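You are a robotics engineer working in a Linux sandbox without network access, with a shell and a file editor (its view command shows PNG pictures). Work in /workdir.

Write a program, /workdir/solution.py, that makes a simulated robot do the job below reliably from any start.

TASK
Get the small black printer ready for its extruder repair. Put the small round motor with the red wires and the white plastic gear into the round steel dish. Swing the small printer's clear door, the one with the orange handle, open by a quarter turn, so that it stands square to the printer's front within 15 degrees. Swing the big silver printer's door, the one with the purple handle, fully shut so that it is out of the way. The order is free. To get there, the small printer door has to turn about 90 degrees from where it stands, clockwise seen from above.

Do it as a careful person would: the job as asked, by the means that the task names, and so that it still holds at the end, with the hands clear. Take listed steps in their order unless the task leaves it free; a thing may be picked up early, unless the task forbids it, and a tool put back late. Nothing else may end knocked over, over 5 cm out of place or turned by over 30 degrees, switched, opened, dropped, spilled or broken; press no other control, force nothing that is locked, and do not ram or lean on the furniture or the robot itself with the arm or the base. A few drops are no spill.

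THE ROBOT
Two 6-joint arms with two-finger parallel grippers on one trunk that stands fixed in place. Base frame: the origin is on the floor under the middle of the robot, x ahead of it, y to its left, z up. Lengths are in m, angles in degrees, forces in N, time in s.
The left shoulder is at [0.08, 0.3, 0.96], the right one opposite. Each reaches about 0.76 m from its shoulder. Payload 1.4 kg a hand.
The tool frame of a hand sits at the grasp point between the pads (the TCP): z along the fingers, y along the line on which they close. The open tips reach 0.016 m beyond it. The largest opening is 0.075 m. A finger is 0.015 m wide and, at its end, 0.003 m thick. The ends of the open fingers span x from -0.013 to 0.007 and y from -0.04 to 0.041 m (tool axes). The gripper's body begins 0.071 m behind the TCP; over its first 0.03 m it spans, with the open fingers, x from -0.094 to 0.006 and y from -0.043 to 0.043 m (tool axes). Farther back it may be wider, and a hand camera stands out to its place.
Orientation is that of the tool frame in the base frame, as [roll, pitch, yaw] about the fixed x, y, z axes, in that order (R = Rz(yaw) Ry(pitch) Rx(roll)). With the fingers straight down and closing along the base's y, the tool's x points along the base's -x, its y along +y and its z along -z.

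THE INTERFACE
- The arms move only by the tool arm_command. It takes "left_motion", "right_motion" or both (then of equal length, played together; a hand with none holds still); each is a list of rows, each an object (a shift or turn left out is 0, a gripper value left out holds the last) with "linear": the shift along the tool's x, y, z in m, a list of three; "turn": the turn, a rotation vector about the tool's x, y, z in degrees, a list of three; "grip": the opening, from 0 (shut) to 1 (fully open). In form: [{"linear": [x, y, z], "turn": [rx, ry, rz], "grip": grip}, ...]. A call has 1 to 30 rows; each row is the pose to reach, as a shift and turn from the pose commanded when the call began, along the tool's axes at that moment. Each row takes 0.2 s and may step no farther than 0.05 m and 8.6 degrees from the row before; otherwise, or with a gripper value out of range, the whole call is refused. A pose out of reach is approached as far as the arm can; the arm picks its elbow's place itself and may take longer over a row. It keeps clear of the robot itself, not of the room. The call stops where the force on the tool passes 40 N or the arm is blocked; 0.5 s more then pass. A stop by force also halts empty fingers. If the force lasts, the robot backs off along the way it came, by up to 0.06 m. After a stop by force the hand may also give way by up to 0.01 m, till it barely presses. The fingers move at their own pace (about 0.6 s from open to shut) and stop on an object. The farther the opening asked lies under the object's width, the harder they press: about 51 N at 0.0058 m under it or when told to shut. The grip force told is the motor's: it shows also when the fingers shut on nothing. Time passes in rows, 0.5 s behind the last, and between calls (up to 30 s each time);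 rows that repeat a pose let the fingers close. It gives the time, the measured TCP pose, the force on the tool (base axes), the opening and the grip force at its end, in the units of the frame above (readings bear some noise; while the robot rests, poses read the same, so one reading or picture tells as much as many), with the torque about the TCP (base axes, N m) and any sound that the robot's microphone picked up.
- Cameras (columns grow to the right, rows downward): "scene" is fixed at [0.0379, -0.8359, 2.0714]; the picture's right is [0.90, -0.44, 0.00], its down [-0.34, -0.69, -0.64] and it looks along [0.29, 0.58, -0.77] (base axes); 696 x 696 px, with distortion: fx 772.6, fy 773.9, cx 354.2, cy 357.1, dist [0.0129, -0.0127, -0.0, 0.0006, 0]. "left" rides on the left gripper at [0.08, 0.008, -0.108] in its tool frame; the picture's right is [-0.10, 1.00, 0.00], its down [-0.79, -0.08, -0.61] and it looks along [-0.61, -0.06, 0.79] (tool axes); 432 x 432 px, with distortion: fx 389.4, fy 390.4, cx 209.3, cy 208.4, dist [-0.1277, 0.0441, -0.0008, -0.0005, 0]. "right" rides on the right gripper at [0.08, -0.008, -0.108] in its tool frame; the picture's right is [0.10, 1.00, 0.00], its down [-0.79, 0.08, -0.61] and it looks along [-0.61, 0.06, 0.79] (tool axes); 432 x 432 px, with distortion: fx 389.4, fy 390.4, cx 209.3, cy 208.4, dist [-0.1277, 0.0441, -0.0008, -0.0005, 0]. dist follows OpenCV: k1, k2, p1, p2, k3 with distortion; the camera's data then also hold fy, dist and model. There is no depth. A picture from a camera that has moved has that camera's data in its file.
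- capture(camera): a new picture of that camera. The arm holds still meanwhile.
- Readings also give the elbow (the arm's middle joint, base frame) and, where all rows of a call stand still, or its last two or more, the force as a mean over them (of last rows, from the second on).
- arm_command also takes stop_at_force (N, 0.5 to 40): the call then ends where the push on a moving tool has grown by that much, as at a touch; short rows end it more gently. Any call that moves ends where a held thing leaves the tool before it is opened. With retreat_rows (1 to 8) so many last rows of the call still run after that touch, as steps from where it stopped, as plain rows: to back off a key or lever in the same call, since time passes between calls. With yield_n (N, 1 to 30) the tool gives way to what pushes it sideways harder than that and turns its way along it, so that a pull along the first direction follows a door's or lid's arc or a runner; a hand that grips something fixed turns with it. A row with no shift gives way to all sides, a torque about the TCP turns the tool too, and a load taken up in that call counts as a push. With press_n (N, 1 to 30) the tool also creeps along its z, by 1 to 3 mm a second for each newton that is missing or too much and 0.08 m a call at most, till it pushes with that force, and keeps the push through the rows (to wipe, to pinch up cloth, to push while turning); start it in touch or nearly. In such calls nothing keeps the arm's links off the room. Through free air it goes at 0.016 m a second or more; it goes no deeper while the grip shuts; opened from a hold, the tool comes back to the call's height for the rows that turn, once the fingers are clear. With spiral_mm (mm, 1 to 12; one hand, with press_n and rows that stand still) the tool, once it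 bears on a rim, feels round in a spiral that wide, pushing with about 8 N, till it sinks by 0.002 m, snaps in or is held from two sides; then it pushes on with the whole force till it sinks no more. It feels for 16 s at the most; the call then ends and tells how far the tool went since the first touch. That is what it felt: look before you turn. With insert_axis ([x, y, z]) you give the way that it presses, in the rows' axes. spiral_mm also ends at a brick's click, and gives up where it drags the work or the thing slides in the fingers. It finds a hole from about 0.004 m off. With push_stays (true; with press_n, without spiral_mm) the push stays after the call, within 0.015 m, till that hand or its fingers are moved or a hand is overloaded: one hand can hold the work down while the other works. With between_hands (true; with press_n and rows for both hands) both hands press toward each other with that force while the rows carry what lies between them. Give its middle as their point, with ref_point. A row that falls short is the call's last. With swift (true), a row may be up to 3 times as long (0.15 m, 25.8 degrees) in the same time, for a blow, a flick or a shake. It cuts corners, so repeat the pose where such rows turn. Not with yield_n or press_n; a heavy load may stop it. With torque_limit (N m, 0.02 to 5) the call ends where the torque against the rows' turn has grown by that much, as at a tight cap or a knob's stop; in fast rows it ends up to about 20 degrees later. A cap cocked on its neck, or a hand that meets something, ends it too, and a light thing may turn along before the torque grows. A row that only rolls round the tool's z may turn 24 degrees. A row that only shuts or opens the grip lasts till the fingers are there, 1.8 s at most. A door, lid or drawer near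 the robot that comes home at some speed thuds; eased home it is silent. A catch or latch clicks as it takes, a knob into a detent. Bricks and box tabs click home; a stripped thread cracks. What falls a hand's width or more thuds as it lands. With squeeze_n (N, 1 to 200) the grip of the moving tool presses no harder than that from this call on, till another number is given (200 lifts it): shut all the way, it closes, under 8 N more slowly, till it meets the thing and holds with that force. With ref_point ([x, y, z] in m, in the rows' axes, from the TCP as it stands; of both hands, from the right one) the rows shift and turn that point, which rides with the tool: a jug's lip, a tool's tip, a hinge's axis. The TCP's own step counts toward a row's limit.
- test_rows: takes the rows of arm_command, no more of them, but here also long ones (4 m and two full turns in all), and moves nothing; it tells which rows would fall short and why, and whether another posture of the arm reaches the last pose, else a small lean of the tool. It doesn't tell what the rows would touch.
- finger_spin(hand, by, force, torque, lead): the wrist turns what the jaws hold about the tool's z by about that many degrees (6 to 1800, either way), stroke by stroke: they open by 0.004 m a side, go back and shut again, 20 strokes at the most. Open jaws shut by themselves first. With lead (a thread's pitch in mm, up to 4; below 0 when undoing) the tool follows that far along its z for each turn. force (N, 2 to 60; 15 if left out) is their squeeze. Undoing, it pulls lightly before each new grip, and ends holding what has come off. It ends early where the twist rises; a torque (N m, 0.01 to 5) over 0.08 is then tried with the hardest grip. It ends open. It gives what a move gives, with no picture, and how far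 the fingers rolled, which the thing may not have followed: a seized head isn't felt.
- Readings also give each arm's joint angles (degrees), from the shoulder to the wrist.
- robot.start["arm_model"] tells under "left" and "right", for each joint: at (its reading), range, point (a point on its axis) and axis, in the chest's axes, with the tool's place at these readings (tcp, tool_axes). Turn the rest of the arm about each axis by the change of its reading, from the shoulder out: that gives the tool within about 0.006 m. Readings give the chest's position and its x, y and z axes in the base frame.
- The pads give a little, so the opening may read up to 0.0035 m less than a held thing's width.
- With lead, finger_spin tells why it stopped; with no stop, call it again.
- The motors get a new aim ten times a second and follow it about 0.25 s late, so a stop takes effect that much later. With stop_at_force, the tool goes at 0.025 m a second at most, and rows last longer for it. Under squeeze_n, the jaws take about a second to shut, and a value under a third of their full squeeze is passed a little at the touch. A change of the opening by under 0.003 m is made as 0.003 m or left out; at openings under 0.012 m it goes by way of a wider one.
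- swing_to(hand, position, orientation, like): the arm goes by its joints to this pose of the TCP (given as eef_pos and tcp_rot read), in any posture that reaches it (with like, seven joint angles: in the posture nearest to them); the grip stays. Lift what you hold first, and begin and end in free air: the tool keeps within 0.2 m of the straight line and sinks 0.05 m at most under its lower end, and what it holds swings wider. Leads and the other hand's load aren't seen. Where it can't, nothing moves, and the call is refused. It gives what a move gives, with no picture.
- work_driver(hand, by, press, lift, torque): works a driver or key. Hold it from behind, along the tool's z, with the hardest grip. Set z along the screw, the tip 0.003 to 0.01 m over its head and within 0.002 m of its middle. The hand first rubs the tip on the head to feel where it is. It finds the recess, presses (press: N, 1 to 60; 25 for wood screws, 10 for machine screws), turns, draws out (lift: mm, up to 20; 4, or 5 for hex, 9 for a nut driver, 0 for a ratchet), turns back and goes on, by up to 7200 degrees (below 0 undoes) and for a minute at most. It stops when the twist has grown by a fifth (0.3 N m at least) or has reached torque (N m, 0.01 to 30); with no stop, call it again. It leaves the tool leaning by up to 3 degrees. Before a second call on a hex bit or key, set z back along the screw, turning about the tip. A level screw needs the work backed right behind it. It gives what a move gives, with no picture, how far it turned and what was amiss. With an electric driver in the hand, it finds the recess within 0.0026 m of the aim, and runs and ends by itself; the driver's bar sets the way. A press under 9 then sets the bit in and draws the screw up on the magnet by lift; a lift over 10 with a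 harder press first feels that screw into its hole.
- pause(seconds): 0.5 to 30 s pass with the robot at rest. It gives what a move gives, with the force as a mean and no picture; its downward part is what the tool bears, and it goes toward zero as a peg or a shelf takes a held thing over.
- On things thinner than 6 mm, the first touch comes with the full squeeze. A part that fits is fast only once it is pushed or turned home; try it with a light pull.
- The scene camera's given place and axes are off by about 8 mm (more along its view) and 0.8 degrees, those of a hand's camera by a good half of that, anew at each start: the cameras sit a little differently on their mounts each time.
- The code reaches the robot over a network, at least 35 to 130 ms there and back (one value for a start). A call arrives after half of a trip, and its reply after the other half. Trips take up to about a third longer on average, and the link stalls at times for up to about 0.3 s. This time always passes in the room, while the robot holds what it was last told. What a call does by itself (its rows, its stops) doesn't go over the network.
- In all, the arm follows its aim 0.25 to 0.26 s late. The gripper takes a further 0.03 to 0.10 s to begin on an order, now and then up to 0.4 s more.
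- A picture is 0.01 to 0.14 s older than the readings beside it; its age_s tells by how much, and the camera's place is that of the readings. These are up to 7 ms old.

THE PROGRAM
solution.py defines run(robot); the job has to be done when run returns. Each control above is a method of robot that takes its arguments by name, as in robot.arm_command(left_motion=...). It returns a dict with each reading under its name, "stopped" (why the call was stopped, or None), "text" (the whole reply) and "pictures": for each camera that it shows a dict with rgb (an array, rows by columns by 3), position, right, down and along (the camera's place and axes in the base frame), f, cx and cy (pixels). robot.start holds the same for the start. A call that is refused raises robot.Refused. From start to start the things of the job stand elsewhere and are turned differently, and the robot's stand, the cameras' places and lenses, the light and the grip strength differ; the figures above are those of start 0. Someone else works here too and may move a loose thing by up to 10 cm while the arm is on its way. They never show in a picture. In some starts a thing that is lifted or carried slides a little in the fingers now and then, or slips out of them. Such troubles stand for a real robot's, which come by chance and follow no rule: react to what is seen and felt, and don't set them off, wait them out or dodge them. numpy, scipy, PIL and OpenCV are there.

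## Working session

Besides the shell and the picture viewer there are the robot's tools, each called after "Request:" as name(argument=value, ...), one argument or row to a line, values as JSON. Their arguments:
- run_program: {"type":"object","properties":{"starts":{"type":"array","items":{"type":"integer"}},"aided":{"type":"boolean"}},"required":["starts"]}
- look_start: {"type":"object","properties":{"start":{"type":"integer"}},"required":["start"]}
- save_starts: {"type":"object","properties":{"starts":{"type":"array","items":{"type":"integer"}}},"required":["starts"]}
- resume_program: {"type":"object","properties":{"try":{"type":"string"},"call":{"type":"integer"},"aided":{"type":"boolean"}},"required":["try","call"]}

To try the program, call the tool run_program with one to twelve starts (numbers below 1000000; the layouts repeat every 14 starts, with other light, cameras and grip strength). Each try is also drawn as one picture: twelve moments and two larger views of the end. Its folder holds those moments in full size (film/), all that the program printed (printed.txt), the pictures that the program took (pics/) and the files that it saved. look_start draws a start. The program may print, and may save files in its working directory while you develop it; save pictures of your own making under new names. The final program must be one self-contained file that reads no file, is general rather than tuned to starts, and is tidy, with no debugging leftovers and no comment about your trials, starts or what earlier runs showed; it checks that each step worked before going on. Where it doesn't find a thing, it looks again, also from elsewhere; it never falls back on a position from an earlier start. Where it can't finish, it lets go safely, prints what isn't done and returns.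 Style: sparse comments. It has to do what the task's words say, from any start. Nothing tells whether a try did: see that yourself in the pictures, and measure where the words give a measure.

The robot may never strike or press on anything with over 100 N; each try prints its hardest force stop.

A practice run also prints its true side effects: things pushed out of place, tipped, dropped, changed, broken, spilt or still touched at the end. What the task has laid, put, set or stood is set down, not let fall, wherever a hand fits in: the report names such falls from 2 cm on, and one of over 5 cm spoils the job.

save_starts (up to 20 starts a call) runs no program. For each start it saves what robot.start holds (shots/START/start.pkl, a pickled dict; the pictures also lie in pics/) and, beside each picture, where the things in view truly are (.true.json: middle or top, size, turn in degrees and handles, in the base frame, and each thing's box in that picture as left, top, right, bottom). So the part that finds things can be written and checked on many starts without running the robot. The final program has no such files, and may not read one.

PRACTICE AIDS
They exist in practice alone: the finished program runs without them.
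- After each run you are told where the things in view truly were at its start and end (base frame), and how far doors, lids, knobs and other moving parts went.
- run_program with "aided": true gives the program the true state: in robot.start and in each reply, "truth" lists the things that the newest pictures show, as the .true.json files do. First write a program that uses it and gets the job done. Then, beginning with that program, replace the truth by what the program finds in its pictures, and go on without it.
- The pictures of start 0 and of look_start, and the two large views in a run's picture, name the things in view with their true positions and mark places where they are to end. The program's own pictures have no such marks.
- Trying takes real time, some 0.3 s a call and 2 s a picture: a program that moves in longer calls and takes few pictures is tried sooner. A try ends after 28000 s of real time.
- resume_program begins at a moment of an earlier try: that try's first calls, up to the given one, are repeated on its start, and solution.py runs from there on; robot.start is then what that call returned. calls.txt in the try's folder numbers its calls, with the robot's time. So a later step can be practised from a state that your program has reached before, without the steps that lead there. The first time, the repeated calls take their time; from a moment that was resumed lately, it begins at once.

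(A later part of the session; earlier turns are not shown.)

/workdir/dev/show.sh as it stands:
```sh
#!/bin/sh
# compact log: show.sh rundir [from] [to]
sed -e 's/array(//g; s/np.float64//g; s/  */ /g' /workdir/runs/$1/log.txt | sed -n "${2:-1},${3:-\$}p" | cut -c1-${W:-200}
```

```bash
cd /workdir && cat dev/p5_doors.py; dev/show.sh 015_start33 | cut -c1-220 | tail -n +1 | head -260
```

```text
# hinge: its place from the handle's bar, in the handle's axes; approach: the tool's heading at the handle.
Door = namedtuple("Door", "name shape colour hinge approach opening looks")

SMALL_DOOR = Door("small printer's door", handle_shape("orange", 0.088, 0.03, 0.013, 0.0045), "orange",
                  np.array([-0.025, -0.213, 0]), -5, 0.03,
                  [((0.42, 0.26, 1.02), 5, 45), ((0.48, 0.18, 0.98), 15, 30), ((0.45, 0.35, 1.05), -8, 40),
                   ((0.40, 0.20, 1.00), -10, 35), ((0.40, 0.30, 1.00), 25, 35)])
BIG_DOOR = Door("big printer's door", handle_shape("purple", 0.11, 0.03, 0.013, 0.0055), "purple",
                np.array([-0.062, 0.318, 0]), 25, 0.038,
                [((0.30, -0.33, 0.98), 10, 50), ((0.28, -0.42, 1.08), 10, 50), ((0.28, -0.52, 1.00), 15, 42),
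                 ((0.26, -0.62, 1.04), 18, 40), ((0.30, -0.25, 1.00), 20, 40), ((0.26, -0.55, 1.00), -10, 40)])
# Where a handle lies in the tool frame when the camera sees all of it from close by.
IN_SIGHT = np.array([-0.05, 0, 0.11])


def search_handle(door, view, near=None):
    """Tries the handle's bar on the pixels of its colour, at a range of distances, facing the camera's side."""
    uv = np.argwhere((evidence(view, door.colour, 1) * view.clear)[::3, ::3] > 0.6)[:, ::-1] * 3
    rays = view.sight(uv[::len(uv) // 1000 + 1]) @ view.R.T if len(uv) else np.zeros((0, 3))
    layers = [view.c + far * rays for far in np.geomspace(0.16, 0.65, 24)]
    layers = [places if near is None else places[np.linalg.norm(places - near, axis=1) < 0.06] for places in layers]
    found = []
    for side in (-85, -45, 45, 85):
        rough = []
        for places in filter(len, layers):
            middle = places.mean(axis=0)
            R = spin(heading(view.c - middle) + side)
            scores = door.shape.score(view, middle, R, 0.004, places - middle)
            rough.append(Sighting(places[scores.argmax()], R, scores.max()))
        if rough:
            found.append(fine_fit(door.shape, [view], best_of(rough), 0.04))
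    # Seen end-on, the bow is a mere line that fits at any distance.
    best = best_of(s for s in found if 15 < abs(wrap(s.yaw - heading(view.c - s.place))) < 120)
    log('handle', best, [(round(s.yaw), round(float(s.score), 2)) for s in found])
    return best if best and best.score > (0.6 if near is None else 0.45) else None


class Swing:
    """Finds a door's handle and leads it round the hinge."""

    def __init__(self, arm, door):
        self.arm, self.door, self.radius = arm, door, np.linalg.norm(door.hinge)
        self.seen = self.origin = None

    def find(self):
        """Looks for the handle; once the door may have swung out, from farther back."""
        arm, views = self.arm, []
        looks = [((x if self.origin is None else min(x, 0.3), y, z), yaw, down)
                 for (x, y, z), yaw, down in self.door.looks]
        arm.grip(FULL_GAP)
        if not arm.body.offsets.any():
            views = [arm.look_from(pose) for pose in looks[:4]]
            arm.body.calibrate(views)
            log('calib', arm.body.offsets, arm.body.mount * 1000)
        found = [search_handle(self.door, view) for view in views]
        for pose in looks[len(views):]:
            if any(s and s.score > 0.7 for s in found):
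                break
            found.append(search_handle(self.door, arm.look_from(pose)))
        self.seen = best_of(found)
        if not self.seen:
            raise Setback(f"the handle of the {self.door.name} is not to be seen")

    def stance(self):
        """Heading and dip from which the hand sees the bow from its side and reaches it, if possible with ease."""
        yaws = sorted(np.arange(-60, 36, 5), key=lambda yaw: abs(yaw - self.door.approach + 1))
        yaws = [yaw for yaw in yaws if abs(wrap(self.seen.yaw + 180 - yaw)) > 38][:4]
        for spare, yaw, down in product((0.012, 0, -0.015, -0.04), yaws, (10, 5, 0, -5, -10)):
            R = aim(yaw, down)
            if self.arm.reaches([self.seen.place - R @ IN_SIGHT, self.seen.place + spare * R[:, 2]], yaw, down):
                log('stance', spare, yaw, down)
                return yaw, down
        self.seen = None
        raise Setback(f"the {self.door.name} is out of reach")

    def inspect(self):
        """Brings the hand in front of the handle and measures it from there."""
        if not self.seen:
            self.find()
        for _ in range(3):
            near = self.seen
            yaw, down = self.stance()
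            self.arm.move(near.place - aim(yaw, down) @ IN_SIGHT, yaw, down, self.door.opening)
            view = self.arm.look()
            self.seen = search_handle(self.door, view, near.place) or search_handle(self.door, view)
            if not self.seen:
                break
            if np.linalg.norm(self.seen.place - near.place) < 0.015:
                return self.seen.place
        raise Setback(f"the handle of the {self.door.name} is not where it was")

    def angle(self, a, b):
        """The turn that takes the handle from one place to the other."""
        return 2 * np.degrees(np.arcsin(min(1, level_distance(a, b) / (2 * self.radius))))

    def turn_by(self, goal, stride):
        """Turns the door clockwise, `stride` degrees at a time; tells whether it met its stop."""
        arm = self.arm
        if self.origin is None:
            self.origin = self.seen.place
        try:
            for back in (0.055, 0.025, 0.002):
                arm.move(self.seen.place - back * aim(arm.yaw, arm.down)[:, 2], step=0.015, exact=back < 0.05)
            arm.grip(0, squeeze_n=200)
            return self.lead(goal, stride)
        finally:
            arm.relax()
            arm.grip(self.door.opening)
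            arm.move(arm.place - 0.05 * aim(arm.yaw, arm.down)[:, 2], step=0.015)

    def lead(self, goal, stride):
        arm, sense = self.arm, np.sign(goal)
        start, yaw, facing = arm.place, arm.yaw, self.seen.yaw
        track, hinge = [], start + spin(facing) @ self.door.hinge
        asked = turned = 0
        latched = False
        while True:
            if not 0.006 < arm.now.gap < 0.016:
                raise Setback(f"the fingers are not on the handle of the {self.door.name}")
            if latched or np.radians(asked - turned) * self.radius > 0.04:
                return True
            if turned > abs(goal) - 1.5:
                return False
            latched = "click" in arm.text and sense * goal > 120
            step = 1 if latched else min(stride, abs(goal) - turned, 5 + turned)
            angles = sense * np.linspace(asked, asked + step, 5)[1:]
            arm.follow([hinge + spin(-a) @ (start - hinge) for a in angles], yaw - 0.35 * angles)
            asked, turned = asked + step, self.angle(start, arm.place)
            track.append(arm.place)

            def fit(x):
                radii = np.linalg.norm((track - start - spin(facing + x[0]) @ self.door.hinge)[:, :2], axis=1)
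                return -(((radii - self.radius) / 0.003) ** 2).sum() - (x[0] / 6) ** 2

            skew = climb(fit, [0], [2])[0][0]
            hinge = start + spin(facing + skew) @ self.door.hinge
            self.seen = Sighting(arm.place, spin(facing + skew - sense * turned))
            log(f'asked {asked:.1f} turned {turned:.1f} skew {skew:.1f}')

    def open_square(self):
        """Tells whether the door stands a quarter turn from where it was; if not, turns it there."""
        place = self.inspect()
        missing = 90 if self.origin is None else 90 - self.angle(self.origin, place)
        log('missing', missing)
        if abs(missing) < 6:
            return True
        self.turn_by(missing, 15)

    def shut(self):
        """Leads the door to its stop and tells whether it stays there."""
        self.inspect()
        if self.turn_by(170, 4):
            home = self.seen
            rebound = (self.inspect() - home.place) @ home.R[:, 0]
            log('rebound', rebound * 1000)
            return rebound < 0.012
 [1] l t1.8 n6 at [261.5 419.4 975.9] lag [ 1.5 -0.6 -4.1] [-0.6 0.6 0.1] yaw 30 dn 100 F [ 0.8 0.6 -0.6] gap 74.9 
 [2] cap 0 left
 [3] l t4.2 n8 at [260.2 379.3 979.2] lag [ 0.2 -0.7 -0.8] [-0.1 0.3 0.4] yaw -20 dn 100 F [4.6 1.1 1. ] gap 74.9 
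 [4] cap 1 left
 [5] l t6.6 n9 at [261.3 301.9 979.3] lag [ 1.3 1.9 -0.7] [0.3 0.4 0. ] yaw 40 dn 100 F [4.6 2.2 2.2] gap 74.9 
 [6] cap 2 left
 [7] l t9.7 n12 at [300.8 220.4 943.2] lag [0.8 0.4 3.2] [-0.5 -0.5 0.5] yaw -40 dn 90 F [-0.7 1. 1.4] gap 74.9 
 [8] cap 3 left
 [9] l t11.3 n5 at [377.8 140.8 980.9] lag [-2.2 0.8 0.9] [-0.3 -0.4 -0.1] yaw -5 dn 90 F [-7.6 3.3 -4.1] gap 74.9 
 [10] cap 4 left
 [11] l t13.8 n8 at [380. 180.3 938.3] lag [-0. 0.3 -1.7] [0.2 0.5 0.5] yaw -60 dn 90 F [ 6.9 -3.8 1.6] gap 74.9 
 [12] cap 5 left
calib [ 0. -0.1 -0.5 -1.8 2.5 -1.1] [-8.5 0. 3.9] 128
level 0.7685419120768033 [<320.1 177.2 756.9 yaw 10 tilt 0 s0.75>, <323.1 186.7 758.8 yaw -2 tilt 0 s0.54>, <320.0 174.3 754.7 yaw 2 tilt 0 s0.50>]
dish <320.2 177.1 756.8 yaw 2 tilt 0 s0.75>
glue stick <426.8 368.6 758.4 yaw 11 tilt 0 s0.72>
motor <487.0 42.3 762.1 yaw 88 tilt 0 s0.72>
gear <315.7 398.4 768.4 yaw -45 tilt 112 s0.92>
grasp motor 1.4 -71 80
 [14] l t32.2 n5 at [488.2 47.9 911.2] lag [2.5 1.9 4.2] [-0.1 -0.6 0.6] yaw -71 dn 80 F [ 5.2 -3.3 1.8] gap 56.1 
 [15] l t33.5 n3 at [485.4 47.7 841. ] lag [-0.3 1.8 -5.3] [0.6 0.6 0.5] yaw -71 dn 80 F [12. -7.2 0.5] gap 56.1 
 [16] cap 6 left
recheck motor <484.3 39.1 760.6 yaw 88 tilt 0 s0.71>
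 [17] l t34.8 n2 at [486.2 41.1 817.1] lag [2.9 0.2 3.7] [-0.2 -0.5 0.2] yaw -71 dn 80 F [-1.8 0.3 2.5] gap 56.1 
 [18] cap 7 left
recheck motor <484.0 39.8 759.1 yaw 88 tilt 0 s0.68>
 [19] l t36.3 n3 at [482.6 43. 791.9] lag [ 2.5 -0.1 5.9] [-0.1 -0.6 0.2] yaw -71 dn 80 F [-1.2 2.7 1.6] gap 56.1 
 [20] l t37.4 n2 at [483.4 42.6 778.9] lag [ 3.1 -0.8 7. ] [-0.3 -0.8 0.2] yaw -71 dn 80 F [ 5.6 -3.1 0.3] gap 56.1 
miss [ 0.6 -0.7 1.2]
 [21] l t39.3 n2 at [481.9 42.9 776.5] lag [ 1.6 -0.5 4.7] [ 0. -0.5 0.1] yaw -71 dn 80 F [-0.4 1. 1.2] gap 34.7 
spots [(2, -111, 80), (-6, -111, 95), (-15, -111, 110), (2, -91, 80), (-5, -91, 95), (-14, -91, 110), (3, -71, 80), (-5, -71, 95), (-14, -71, 110), (2, -51, 80), (-5, -51, 95), (-15, -51, 110), (2, -3
 [23] l t41.6 n4 at [478.3 46. 806.6] lag [ -3.6 3.1 -10.7] [0.9 1.1 0.1] yaw -71 dn 80 F [ 8.5 -4.3 -3.1] gap 34.7 
 [24] l t42.4 n1 at [478.3 47.1 816.8] lag [ -3.6 4.2 -11.5] [1. 1.3 0.2] yaw -71 dn 80 F [ 1.4 -1. -3.3] gap 34.7 
 [25] l t44.7 n9 at [329.8 186.9 828. ] lag [ 0.1 -0.8 -1.3] [0.6 0.7 0.3] yaw -71 dn 80 F [ 4.4 -2.5 -0.3] gap 34.7 
 [26] cap 8 left
recheck dish <318.2 178.0 752.9 yaw 5 tilt 0 s0.44>
spots [(3, -71, 80)]
 [27] l t46.0 n2 at [326.2 192.8 811.4] lag [ 2. -1.2 3.6] [ 0.2 -0.4 0.3] yaw -71 dn 80 F [-0.3 -1.3 2. ] gap 34.7 
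 [28] l t46.9 n2 at [323.2 194.4 791.1] lag [0.9 0.2 2.4] [ 0.3 -0.3 0.2] yaw -71 dn 80 F [-0.4 -0.5 1.6] gap 34.7 
 [29] l t47.7 n1 at [323.9 193.7 785.2] lag [0.6 0.9 5.4] [ 0.3 -0.2 0.2] yaw -71 dn 80 F [-0.6 0.7 4.8] gap 34.7 
miss [-0.3 0.7 2.9]
 [30] l t48.7 n2 at [323.5 194.1 782.1] lag [0.2 1.3 2.3] [ 0.5 -0. 0.3] yaw -71 dn 80 F [-1.1 0.1 1.7] gap 46.5 
 [31] l t49.9 n3 at [321.1 195.7 818.8] lag [-2.5 1.7 -3.2] [0.6 0.5 0.2] yaw -71 dn 80 F [ 2.5 -0.3 -2. ] gap 46.5 
 [32] l t51.1 n3 at [318.7 196.3 903.4] lag [-2.5 0.7 -4.7] [0.7 0.5 0.1] yaw -71 dn 80 F [-2.2 1.1 -3.7] gap 46.5 
 [33] l t52.6 n2 at [318.8 196.4 903.4] lag [-2.4 0.8 -4.7] [0.5 0.6 0.3] yaw -71 dn 80 F [ 0.3 -0.1 -1.7] gap 74.9 
 [37] l t54.0 n2 at [310.6 219.5 909. ] lag [-2. -1.1 0.8] [-0.4 -0.1 -0.4] yaw -67 dn 90 F [-5.4 2.5 -2. ] gap 74.9 
 [38] cap 9 left
 [39] l t56.1 n7 at [295.8 203.2 908.1] lag [-0.6 -1. -0.1] [-0.1 0.1 -0.2] yaw -22 dn 90 F [ 1.3 -0.7 0.8] gap 74.9 
 [40] cap 10 left
 [41] l t58.1 n7 at [298.4 179.4 907.5] lag [ 1.8 -1.9 -0.6] [ 0.1 0.2 -0.6] yaw 23 dn 90 F [ 6.1 -2.1 0.5] gap 74.9 
 [42] cap 11 left
recheck dish <318.0 179.0 755.7 yaw 6 tilt 0 s0.73>
recheck dish <320.1 177.8 755.5 yaw 8 tilt 0 s0.62>
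recheck dish <322.0 178.2 755.3 yaw 6 tilt 0 s0.67>
study in dish motor [(<326.2 187.5 769.3 yaw 89 tilt 0 s0.40>, 7)]
study fallen motor 4 [<327.4 186.9 767.4 yaw 87 tilt 6 s0.42>]
grasp gear 1.3 131 90
 [44] l t92.1 n16 at [314.6 394.8 907.8] lag [-2.4 -2.1 -0.3] [-0. 0.1 -0.7] yaw 131 dn 90 F [-2. -2.9 -1.4] gap 44.9 
 [45] l t93.3 n3 at [317.5 398.3 851.5] lag [0.6 1.4 3.2] [ 0.4 -0.5 -0.4] yaw 131 dn 90 F [ 1.7 -0.1 3.2] gap 44.9 
 [46] cap 12 left
recheck gear <315.8 406.5 770.0 yaw -46 tilt 112 s0.91>
 [47] l t94.4 n2 at [319.5 404.7 808.5] lag [2.9 1.1 3.5] [ 0.4 -0.4 -0. ] yaw 131 dn 90 F [-0.4 -1.4 2.1] gap 44.9 
 [48] cap 13 left
recheck gear <316.6 405.7 768.4 yaw -40 tilt 112 s0.82>
 [49] l t95.6 n2 at [317. 404.3 789.2] lag [2.1 1.2 2.5] [ 0.3 -0.4 -0. ] yaw 131 dn 90 F [ 0. -0.4 1.9] gap 44.9 
 [50] l t96.4 n1 at [317.7 404.6 777.4] lag [1.9 1.6 1.7] [ 0.3 -0.4 -0. ] yaw 131 dn 90 F [ 0.3 -1.5 4. ] gap 44.9 
miss [-0.2 0.4 -0.8]
 [51] l t99.0 n2 at [315.3 403. 775.4] lag [-0.5 0. -0.2] [ 0.2 -0.1 -0. ] yaw 131 dn 90 F [-1.1 -0.6 0.9] gap 23.8 
spots [(-18, -49, 75), (-15, -49, 90), (-22, -49, 105), (-28, -49, 120), (-17, -29, 75), (-13, -29, 90), (-20, -29, 105), (-27, -29, 120), (-15, -9, 75), (-12, -9, 90), (-18, -9, 105), (-24, -9, 120),
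 [53] l t100.8 n3 at [312.6 401. 815. ] lag [-2.7 -2. -3.8] [-0.2 0.5 0. ] yaw 131 dn 90 F [ 1.9 0.3 -2.1] gap 23.8 
 [54] l t101.6 n1 at [311.8 401. 819. ] lag [-3.5 -2. -3.7] [-0.3 0.6 0. ] yaw 131 dn 90 F [ 1. 0. -1.9] gap 23.8 
 [55] l t105.2 n15 at [291.2 171.5 822.3] lag [-0.2 -0.6 -0.4] [-0.3 -0.3 0.4] yaw 31 dn 90 F [-3.9 2.1 -0.5] gap 23.4 
 [56] cap 14 left
recheck dish <318.9 178.1 753.0 yaw 5 tilt 0 s0.63>
spots [(-8, 31, 90)]
 [57] l t106.4 n2 at [290.1 167.4 811.1] lag [ 0.9 -2.1 2.9] [-0.4 -0.5 -0.1] yaw 31 dn 90 F [1. 0.8 1.3] gap 23.4 
 [58] l t107.4 n2 at [289. 169.2 797.1] lag [ 1. -2. 6.4] [-0.4 -0.2 0.1] yaw 31 dn 90 F [-1.3 0.3 5.9] gap 23.4 
 [59] l t108.4 n2 at [286.7 168.4 784.4] lag [-1.2 -2.7 7.2] [-0.6 0.3 0. ] yaw 31 dn 90 F [-1.1 1.1 7.7] gap 23.4 
miss [-2.2 -0.7 0.7]
 [60] l t109.5 n2 at [287.5 168.6 782. ] lag [-0.4 -2.5 4.7] [-0.4 0.2 0. ] yaw 31 dn 90 F [-1.3 0.4 2.2] gap 35.6 
 [61] l t110.7 n3 at [285.8 168.1 817.8] lag [-1.7 -0.5 -3.9] [-0. 0.9 -0. ] yaw 31 dn 90 F [ 1. 0.9 -2.6] gap 35.6 
 [62] l t111.9 n3 at [283.9 168.3 905. ] lag [-1.8 0.1 -3. ] [-0. 0.9 -0. ] yaw 31 dn 90 F [-1.2 1.3 -3. ] gap 35.6 
 [63] l t113.1 n2 at [284. 167.7 905.8] lag [-1.7 -0.4 -2.3] [ 0. 0.6 -0.1] yaw 31 dn 90 F [-0.3 0.8 -1.8] gap 74.9 
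 [67] l t117.1 n16 at [282.4 197.4 906.9] lag [ 1.4 -0.7 -1.2] [0.1 0.4 0.6] yaw -75 dn 90 F [ 3. -0.3 0.5] gap 74.9 
 [68] cap 15 left
 [69] l t119.2 n7 at [262.5 183.5 907.7] lag [-0.4 -0.5 -0.4] [-0.1 0.3 -0.5] yaw -30 dn 90 F [ 1. -0.1 -0.1] gap 74.9 
 [70] cap 16 left
 [71] l t121.2 n7 at [260.1 160.4 907.1] lag [ 0.1 -0.8 -1.1] [ 0.1 0.2 -0.3] yaw 15 dn 90 F [-1.4 0.2 -0.3] gap 74.9 
 [72] cap 17 left
recheck dish <315.4 176.3 755.4 yaw 9 tilt 0 s0.62>
recheck dish <316.6 176.6 756.0 yaw 5 tilt 0 s0.61>
recheck dish <318.1 175.8 757.0 yaw 7 tilt 0 s0.65>
study in dish gear [(<275.0 170.7 779.1 yaw -166 tilt 112 s0.47>, -2)]
study fallen gear 6 [<301.6 173.6 775.1 yaw -61 tilt 112 s0.51>]
 [76] l t135.2 n12 at [314.6 210.2 907.6] lag [-1.9 -1.4 -0.6] [ 0.1 -0.1 0.2] yaw -69 dn 90 F [-2.4 0.9 -1.3] gap 74.9 
 [77] cap 18 left
 [78] l t137.2 n7 at [299.9 193.7 908.1] lag [-0.1 -1.9 -0.1] [-0.1 -0.3 -0.6] yaw -24 dn 90 F [-1.3 0.3 -0.6] gap 74.9 
 [79] cap 19 left
 [80] l t139.2 n7 at [299.1 172. 906.4] lag [-0.5 -0.7 -1.7] [ 0.2 0.5 -0.5] yaw 21 dn 90 F [-1. -0.9 -1.2] gap 74.9 
 [81] cap 20 left
recheck dish <317.4 178.3 755.1 yaw 2 tilt 0 s0.62>
recheck dish <319.0 177.1 755.0 yaw 10 tilt 0 s0.66>
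recheck dish <320.8 177.6 754.9 yaw -0 tilt 0 s0.68>
study in dish motor [(<324.9 186.9 768.7 yaw 89 tilt 0 s0.42>, 6)]
study fallen motor 4 [<326.2 186.2 766.2 yaw 86 tilt 6 s0.44>]
 [82] l t170.3 n2 at [299.5 172.2 906.6] lag [-0.1 -0.5 -1.5] [ 0.1 0.3 -0.4] yaw 21 dn 90 F [ 0.4 -0.6 -0.7] gap 74.9 
 [83] l t172.3 n7 at [ 419.8 258.4 1018.6] lag [-0.2 -1.6 -1.4] [-0.1 0.4 -0. ] yaw 5 dn 45 F [ 1.7 -1.1 0.1] gap 74.9 
 [84] cap 21 left
handle <824.1 143.5 1033.2 yaw -87 tilt 0 s0.86> [(105, 0.61), (126, 0.61), (-87, 0.86), (-87, 0.86)]
stance -0.015 -5 -5
 [86] l t177.2 n9 at [718. 154.7 977. ] lag [-1.2 2.1 3.1] [-0.3 0.2 0.5] yaw -5 dn -5 F [-9.6 3.3 1.4] gap 45.5 
 [87] cap 22 left
handle <801.1 140.7 1021.8 yaw -131 tilt 0 s0.67> [(175, 0.58), (175, 0.58), (-131, 0.67), (-131, 0.67)]
stance 0.012 -5 -5
 [89] l t178.7 n1 at [698.7 150.1 949.8] lag [ 2.2 0.3 -12.6] [ 0.3 1.5 -0. ] yaw -5 dn -5 F [ 5.3 -0.9 -0.9] gap 30.4 
 [90] cap 23 left
handle <798.3 141.9 1020.9 yaw -130 tilt 0 s0.61> [(176, 0.56), (147, 0.43), (-131, 0.61), (-130, 0.61)]
missing 90
 [91] l t180.7 n5 at [ 741.3 143.9 1022. ] lag [-2.3 -2.7 6. ] [-0.3 -0.7 0.1] yaw -5 dn -5 F [-10.4 2.6 0.5] gap 30.4 
 [92] l t181.9 n3 at [ 774.1 145.1 1020.3] lag [-1.8 -1.7 7.5] [-0.2 -0.8 0.2] yaw -5 dn -5 F [-10.8 2.6 0.2] gap 30.4 
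 [93] l t182.9 n2 at [ 797. 141.8 1020.6] lag [-1.1 -1.9 7.4] [-0.2 -0.8 0.3] yaw -5 dn -5 F [-17.4 3.8 0.5] gap 30.4 
 [94] l t184.1 n2 at [ 797.7 144.1 1020. ] lag [-0.3 0.4 6.8] [-1. -0.7 0.8] yaw -5 dn -5 F [-12.4 3.1 0.1] gap 9.6 
 [95] l t185.5 n4 at [ 786.3 134.4 1021.4] lag [2.8 2.5 1.3] [-1.4 -0.8 -0.3] yaw -7 dn -5 F [17.3 -2.9 -0.3] gap 9.6 
asked 5.0 turned 4.0 skew -0.2
 [96] l t186.9 n4 at [ 759. 118.2 1021.1] lag [3.6 4.9 1.1] [-1.5 -0.6 0. ] yaw -10 dn -5 F [12.6 -2.6 -0.9] gap 9.6 
asked 14.0 turned 12.5 skew -2.4
 [97] l t188.3 n4 at [ 705.7 100. 1020.7] lag [4.1 4. 0.7] [-1.2 -0.2 0.1] yaw -15 dn -5 F [ 9.2 -2.8 0.3] gap 9.2 
asked 29.0 turned 27.5 skew -3.7
 [98] l t189.7 n4 at [ 648.4 97.2 1020.1] lag [3.8 2.1 0. ] [-0.9 0.1 0.2] yaw -20 dn -5 F [ 7.9 -1.3 -2. ] gap 9.6 
asked 44.0 turned 42.8 skew -4.3
 [99] l t191.1 n4 at [ 593.1 109.3 1019.5] lag [ 3.7 0.8 -0.5] [-0.5 0.1 0.8] yaw -26 dn -5 F [ 8.4 -1. -0.7] gap 9.2 
asked 59.0 turned 57.9 skew -4.6
 [100] l t192.6 n4 at [ 543.7 135.9 1018.6] lag [ 4. 0.4 -1.4] [-0.2 0.2 0.5] yaw -31 dn -5 F [ 8.4 -1.2 -1. ] gap 9.2 
asked 74.0 turned 72.7 skew -4.8
 [101] l t194.0 n4 at [ 501.7 176.2 1017.8] lag [ 3.1 1.2 -2.3] [ 0.2 -0. 0.7] yaw -36 dn -5 F [ 6.8 -1.9 -2.4] gap 9.2 
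asked 89.0 turned 87.9 skew -5.1
 [102] l t195.4 n4 at [ 497.5 183. 1017.6] lag [ 3.5 0.7 -2.4] [ 0.4 -0.1 0.6] yaw -37 dn -5 F [ 6.2 -0.4 -1. ] gap 9.2 
asked 91.1 turned 89.8 skew -5.3
 [103] l t196.2 n1 at [ 497.6 182.6 1017.3] lag [ 0.1 -0.4 -0.3] [ 0.1 0. -0. ] yaw -37 dn -5 F [ 1.3 -0.3 -0.7] gap 9.2 
 [104] l t197.3 n2 at [ 497.6 182.5 1017.3] lag [ 0.1 -0.5 -0.3] [ 0.1 0. -0. ] yaw -37 dn -5 F [-0.1 0.1 -0.5] gap 30.4 
 [105] l t198.7 n4 at [ 459.9 211.3 1009.9] lag [ 2. -1.1 -3.1] [0.5 0.4 0. ] yaw -37 dn -5 F [ 4.4 -1.3 -1.6] gap 30.4 
stance 0.012 -5 10
 [107] l t200.6 n6 at [380.1 193.9 983.9] lag [-0.9 0.7 -3.6] [ 0.2 0. -0.1] yaw -5 dn 10 F [ 2.9 0.8 -3.9] gap 30.4 
 [108] cap 24 left
handle <512.1 170.1 1024.9 yaw 125 tilt 0 s0.68> [(99, 0.66), (125, 0.68), (171, 0.64), (171, 0.64)]
stance 0.012 -5 10
 [110] l t202.1 n1 at [392.3 181.9 989. ] lag [-3.3 1.6 -5.7] [ 0.3 0.3 -0.1] yaw -5 dn 10 F [-2.7 2.8 0.5] gap 30.4 
 [111] cap 25 left
handle <510.7 170.3 1024.0 yaw 132 tilt 0 s0.68> [(132, 0.68), (130, 0.68), (-134, 0.5), (-80, 0.53)]
missing 5.266691554578884
 [112] l t204.8 n8 at [307.1 338.6 997.4] lag [-3. -1.4 -2.6] [-0.1 -0.1 0.1] yaw 0 dn 60 F [-4. -1.2 -4.8] gap 30.4 
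 [113] r t206.0 n3 at [ 319.1 -300.3 952.1] lag [-0.9 -0.3 2.1] [-0.1 0.2 0.2] yaw 0 dn 70 F [2.8 0.4 2.8] gap 74.9 
 [114] r t207.0 n2 at [ 319.1 -300.3 952.2] lag [-0.9 -0.3 2.2] [-0.1 0.2 0.2] yaw 0 dn 70 F [2.2 1.1 1.8] gap 74.9 
 [115] r t208.4 n4 at [ 298.6 -330. 980.9] lag [-1.4 0. 0.9] [-0.1 0.3 -0.2] yaw 10 dn 50 F [3.4 1.3 3. ] gap 74.9 
 [116] cap 26 right
 [117] r t209.8 n4 at [ 276.9 -418.6 1078.6] lag [-3.1 1.4 -1.4] [-0.1 0.2 -0.2] yaw 10 dn 50 F [-0.8 5.5 -5.3] gap 74.9 
 [118] cap 27 right
 [119] r t211.3 n4 at [ 278.8 -519.6 1004.2] lag [-1.2 0.4 4.2] [-0.7 -0.1 -0. ] yaw 15 dn 42 F [1.4 1.2 1.4] gap 74.9 
 [120] cap 28 right
 [121] r t212.6 n3 at [ 262. -616.5 1040.1] lag [2. 3.5 0.1] [-0.3 0.3 -0.2] yaw 18 dn 40 F [ 0. 8.1 -4.2] gap 74.9 
 [122] cap 29 right
calib [-0. 0.3 0.4 2.8 -0.4 -2.4] [-3.5 -0.6 5. ]
handle <733.3 -132.8 757.8 yaw -93 tilt 0 s0.27> [(101, 0.25), (153, 0.27), (-110, 0.23), (-93, 0.27)]
handle <711.3 -117.4 881.0 yaw -107 tilt 0 s0.50> [(82, 0.51), (82, 0.51), (-107, 0.5), (-107, 0.5)]
handle <491.7 -274.9 941.3 yaw 154 tilt 0 s0.52> [(154, 0.52), (168, 0.48), (-126, 0.48), (-126, 0.48)]
handle <552.7 -588.6 1037.7 yaw -76 tilt 0 s0.81> [(126, 0.61), (-171, 0.6), (-81, 0.81), (-76, 0.81)]
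stance 0.012 25 10
 [124] r t223.4 n5 at [ 444.4 -639.8 1013.8] lag [-2.3 -1.7 6.3] [-1.1 -0.1 -0.3] yaw 25 dn 10 F [ 0.2 -5.9 1.8] gap 38.0 
 [125] cap 30 right
handle <562.1 -587.5 1042.2 yaw -62 tilt 0 s0.87> [(131, 0.56), (-151, 0.74), (-63, 0.87), (-62, 0.87)]
 [126] r t225.8 n6 at [ 511.1 -611.5 1052.9] lag [-1.9 -1.1 1. ] [0. 0.3 0.3] yaw 25 dn 10 F [-3.2 4.4 -1.8] gap 38.0 
 [127] r t227.0 n3 at [ 539. -597. 1051.1] lag [-2.8 -0.1 5.7] [-0.1 -0.3 -0.1] yaw 25 dn 10 F [-2.8 2.2 -0.7] gap 38.0 
 [128] r t228.0 n2 at [ 559.3 -588. 1038.4] lag [-3.7 0.1 1.5] [0.1 0.1 0.1] yaw 25 dn 10 F [-4.9 3.6 0.1] gap 38.0 
 [129] r t229.2 n2 at [ 560.7 -588.7 1039.3] lag [-2.4 -0.5 2.4] [-0.4 -0.2 0.1] yaw 25 dn 10 F [-5. 4.4 0.1] gap 11.6 
 [130] r t230.6 n4 at [ 551.6 -577.7 1039.6] lag [ 4.4 -7.2 0.6] [-0.8 -0.4 -0.8] yaw 24 dn 10 F [ 5.8 -4.2 1.5] gap 11.6 
asked 4.0 turned 2.5 skew 0.4
 [131] r t232.0 n4 at [ 539.7 -559.1 1039.4] lag [ 4.9 -7.3 0.5] [-0.8 -0.5 -1.7] yaw 22 dn 10 F [ 7.7 -5.6 2.2] gap 11.6 
asked 8.0 turned 6.4 skew 0.1
 [132] r t233.4 n4 at [ 529.4 -541.4 1039. ] lag [ 5.3 -9.6 0.1] [-0.9 -0.4 -2. ] yaw 21 dn 10 F [ 6. -3.9 0.5] gap 11.6 
asked 12.0 turned 10.0 skew -0.0
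 [133] r t234.9 n4 at [ 521.5 -520.5 1038.8] lag [ 6.7 -9.4 -0.1] [-0.9 -0.4 -2. ] yaw 19 dn 10 F [ 6.5 -3.6 -0.7] gap 11.2 
asked 16.0 turned 13.9 skew -1.0
 [134] r t236.3 n4 at [ 513.9 -501.1 1038.6] lag [ 5.5 -12.1 -0.3] [-0.8 -0.3 -2.4] yaw 18 dn 10 F [ 6.4 -2.6 0.2] gap 11.2 
asked 20.0 turned 17.6 skew -1.3
 [135] r t237.7 n4 at [ 508.3 -481.4 1038. ] lag [ 5.3 -14.5 -0.8] [-0.8 -0.3 -3.2] yaw 17 dn 10 F [ 5.4 -4.7 0.1] gap 11.2 
asked 24.0 turned 21.2 skew -1.6
 [136] r t239.1 n4 at [ 503.7 -461. 1038. ] lag [ 4.4 -16.6 -0.9] [-0.7 -0.2 -3.3] yaw 15 dn 10 F [ 5.6 -5.5 0. ] gap 11.2 
asked 28.0 turned 24.9 skew -1.8
 [137] r t240.5 n4 at [ 499.9 -439.4 1037.5] lag [ 2.9 -17.7 -1.4] [-0.8 0.1 -3.7] yaw 14 dn 10 F [ 4.5 -4.4 -0.2] gap 11.2 
asked 32.0 turned 28.8 skew -1.9
 [138] r t241.9 n4 at [ 498.1 -418.3 1037.5] lag [ 1.9 -19.4 -1.5] [-0.8 0.3 -3.9] yaw 12 dn 10 F [ 3.8 -3.1 0.8] gap 11.2 
asked 36.0 turned 32.5 skew -2.0
 [139] r t243.3 n4 at [ 497.5 -394.5 1037.5] lag [ 0.6 -18.3 -1.6] [-0.7 0.5 -3.9] yaw 11 dn 10 F [ 0.7 -3.3 1.7] gap 11.2 
asked 40.0 turned 36.7 skew -2.0
 [140] r t244.8 n4 at [ 498.6 -370.7 1036.9] lag [ -0.7 -17.1 -2.3] [-0.6 0.7 -3.3] yaw 10 dn 10 F [-4. -2.3 -0.3] gap 11.2 
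asked 44.0 turned 40.9 skew -2.1
 [141] r t246.3 n4 at [ 502.1 -344.8 1036.8] lag [ -1.1 -13.5 -2.5] [-0.6 0.9 -2.6] yaw 8 dn 10 F [ 1.4 -3.5 1.1] gap 11.2 
asked 48.0 turned 45.5 skew -2.1
 [142] r t247.7 n4 at [ 506.4 -323. 1036.8] lag [ -2.3 -13.7 -2.6] [-0.5 0.9 -3.1] yaw 7 dn 10 F [-0.7 -1. 3.2] gap 11.2 
asked 52.0 turned 49.5 skew -2.2
 [143] r t249.1 n4 at [ 511.6 -304. 1036.4] lag [ -4.2 -16.4 -3. ] [-0.5 1. -3.6] yaw 5 dn 10 F [-7.2 -2.8 0.3] gap 11.2 
asked 56.0 turned 52.9 skew -2.2
 [144] r t250.5 n4 at [ 520. -280. 1036.5] lag [ -4.3 -13.4 -2.9] [-0.4 1. -3.1] yaw 4 dn 10 F [-6.8 -2.1 -0.3] gap 11.2 
asked 60.0 turned 57.4 skew -2.2
 [145] r t251.9 n4 at [ 529.9 -258.4 1036.2] lag [ -4.3 -12.1 -3.2] [-0.3 0.9 -2.5] yaw 3 dn 10 F [-7.8 -1.7 -0.9] gap 10.9 
asked 64.0 turned 61.6 skew -2.3
 [146] r t253.3 n4 at [ 540.4 -238. 1036.2] lag [ -5.3 -11.4 -3.3] [-0.3 0.6 -2.4] yaw 1 dn 10 F [-8.3 -1.1 -0.3] gap 10.9 
asked 68.0 turned 65.7 skew -2.3
 [147] r t254.8 n4 at [ 549.5 -223.6 1035.8] lag [ -8.7 -15.8 -3.7] [-0.3 1.2 -2.8] yaw -0 dn 10 F [-16.3 -6.2 0.3] gap 10.9 
asked 72.0 turned 68.6 skew -2.3
 [148] r t255.9 n4 at [ 554.7 -217.4 1036.4] lag [-17.5 -27.5 -3.2] [-0.6 1.4 -2.1] yaw -2 dn 10 F [0.8 0.2 0.6] gap 10.9 stopped in row 3 (right hand): the force on the tool passed its limit at 40 N 
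 [149] r t256.7 n1 at [ 554.7 -217.3 1036.4] lag [0. 0.1 0. ] [ 0. -0. 0.1] yaw -2 dn 10 F [-0.3 -0.5 0.2] gap 10.9 stops so far: 1, the hardest at 40 N
 [150] r t258.3 n2 at [ 554.7 -217.2 1036.4] lag [0. 0.2 0. ] [ 0. -0. 0.2] yaw -2 dn 10 F [ 0.3 -0.8 0. ] gap 38.0 stops so far: 1, the hardest at 40 N
 [151] r t259.6 n4 at [ 507.4 -216.5 1042.9] lag [ 2.1 -0.7 -2.2] [-0.1 0.4 -0.1] yaw -2 dn 10 F [6.5 2.3 0.4] gap 38.0 stops so far: 1, the hardest at 40 N
SETBACK the right arm was stopped: stopped in row 3 (right hand): the force on the tool passed its limit at 40 N (the readings are from after the stop); the commanded pose is now the measured one
stance 0.012 5 10
 [153] r t261.0 n3 at [ 434.7 -231.7 1004.3] lag [ 1.8 2.1 -1.4] [-0.2 0.6 0.4] yaw 5 dn 10 F [3.3 1.7 1.5] gap 38.0 stops so far: 1, the hardest at 40 N
 [154] cap 31 right
handle <557.6 -219.1 1037.4 yaw -124 tilt 0 s0.74> [(110, 0.53), (-167, 0.68), (-124, 0.74), (-124, 0.73)]
 [155] r t263.4 n6 at [ 503.1 -220.8 1047.2] lag [-0.6 3.1 0.3] [ 0.2 -0.3 0.4] yaw 5 dn 10 F [-5.4 0. -1.7] gap 38.0 stops so far: 1, the hardest at 40 N
 [156] r t264.6 n3 at [ 530.5 -220.9 1038.2] lag [-3. 3.5 -3.3] [0. 0.6 0.3] yaw 5 dn 10 F [-5. -0.1 -1.1] gap 38.0 stops so far: 1, the hardest at 40 N
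 [157] r t265.6 n2 at [ 556.7 -219.9 1040.7] lag [-2.1 2.8 -0.2] [0.2 0. 0.4] yaw 5 dn 10 F [-6.8 -1.7 -2.2] gap 38.0 stops so far: 1, the hardest at 40 N
 [158] r t266.7 n2 at [ 556.7 -218.4 1040.6] lag [-2.1 4.3 -0.3] [0.1 0. 0.8] yaw 5 dn 10 F [-4.3 0.3 -0.3] gap 10.9 stops so far: 1, the hardest at 40 N
 [159] r t268.1 n4 at [ 557.2 -214.5 1039.7] lag [ -8.8 -16.6 -1.2] [-0.5 1.4 -2.5] yaw 4 dn 10 F [-19.6 -6.8 -0.8] gap 10.9 stops so far: 1, the hardest at 40 N
asked 4.0 turned 0.7 skew 0.3
 [160] r t269.6 n4 at [ 558.7 -214.4 1038.4] lag [-17.6 -36.2 -3. ] [-0.6 3.1 -8.2] yaw 2 dn 10 F [-32.5 -11.4 2.8] gap 10.9 stops so far: 1, the hardest at 40 N
asked 8.0 turned 0.8 skew 0.2
 [161] r t269.6 n1 at [ 558.7 -214.4 1038.4] lag [0. 0. 0.] [0. 0. 0.] yaw 2 dn 10 F [-32.5 -11.4 2.8] gap 10.9 stops so far: 1, the hardest at 40 N
SETBACK a move of the right arm was refused: row 1 steps farther than a row can; nothing moved
stance 0.012 15 10
 [163] r t271.1 n4 at [ 446.5 -241.4 1005.2] lag [ 1. 3.3 -3.1] [0.2 0.6 0.4] yaw 15 dn 10 F [5.4 0.5 0.9] gap 37.6 stops so far: 1, the hardest at 40 N
 [164] cap 32 right
handle <559.9 -216.1 1037.7 yaw -121 tilt 0 s0.72> [(124, 0.55), (-158, 0.65), (-121, 0.72), (-121, 0.72)]
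 [165] r t273.3 n5 at [ 506.2 -229.6 1045.6] lag [-1.5 0.5 -1.7] [ 0. -0.3 0.5] yaw 15 dn 10 F [-6.8 -2.1 -2.5] gap 37.6 stops so far: 1, the hardest at 40 N
 [166] r t274.5 n3 at [ 534.8 -223.2 1039.6] lag [-2.7 -0.1 -4.2] [-0.1 0.4 0.6] yaw 15 dn 10 F [-4.5 -1.4 -0.8] gap 37.6 stops so far: 1, the hardest at 40 N
 [167] r t275.5 n2 at [ 557.7 -217.4 1041.2] lag [-3.2 -0.9 -1. ] [-0.1 -0. 0.5] yaw 15 dn 10 F [-6.3 -1.8 -1.5] gap 37.6 stops so far: 1, the hardest at 40 N
 [168] r t276.7 n2 at [ 557.1 -215. 1041.3] lag [-3.8 1.5 -1. ] [-0.1 -0. 1.2] yaw 15 dn 10 F [-5.1 -1.8 0.5] gap 10.6 stops so far: 1, the hardest at 40 N
 [169] r t278.1 n4 at [ 558. -212.4 1040.1] lag [ -7.5 -18.4 -1.3] [-0.4 0.9 -2.2] yaw 14 dn 10 F [-21.6 -9. 0.9] gap 10.6 stops so far: 1, the hardest at 40 N
asked 4.0 turned 0.5 skew 0.0
 [170] r t279.5 n4 at [ 559.2 -211.9 1038.8] lag [-15.7 -38.1 -2.9] [-1. 3.4 -6.6] yaw 12 dn 10 F [-31.2 -13. 5.6] gap 10.6 stops so far: 1, the hardest at 40 N
asked 8.0 turned 0.7 skew -0.2
 [171] r t280.3 n1 at [ 558.1 -215.1 1040.5] lag [-1.1 -3.1 1.7] [ 0. 0.2 -0.6] yaw 12 dn 10 F [-1.4 0.3 3.4] gap 10.6 stops so far: 1, the hardest at 40 N
 [172] r t281.5 n2 at [ 557.9 -214.3 1039.3] lag [-1.3 -2.3 0.4] [-0. 0.4 -0.7] yaw 12 dn 10 F [-3.6 -2. 0.4] gap 37.6 stops so far: 1, the hardest at 40 N
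 [173] r t282.9 n4 at [ 512.3 -221.9 1045.4] lag [ 2.6 2.8 -2.6] [0.1 0.3 0.5] yaw 12 dn 10 F [6. 1.6 1.9] gap 37.6 stops so far: 1, the hardest at 40 N
stance 0.012 15 10
 [175] r t283.9 n2 at [ 449.1 -239.7 1006.7] lag [ 3. 2.6 -2. ] [0.2 0.7 0.5] yaw 15 dn 10 F [ 5. 1.9 -0.6] gap 37.6 stops so far: 1, the hardest at 40 N
 [176] cap 33 right
handle <558.8 -217.0 1037.8 yaw -122 tilt 0 s0.72> [(119, 0.56), (-157, 0.68), (-122, 0.72), (-122, 0.71)]
rebound 4.524643575179982
 [177] r t286.8 n8 at [ 349.6 -296.9 998.9] lag [-0.5 3.1 -1.1] [ 0. -0.4 1.3] yaw 0 dn 60 F [-4.1 1.8 -3.7] gap 37.6 stops so far: 1, the hardest at 40 N
real time 580
```

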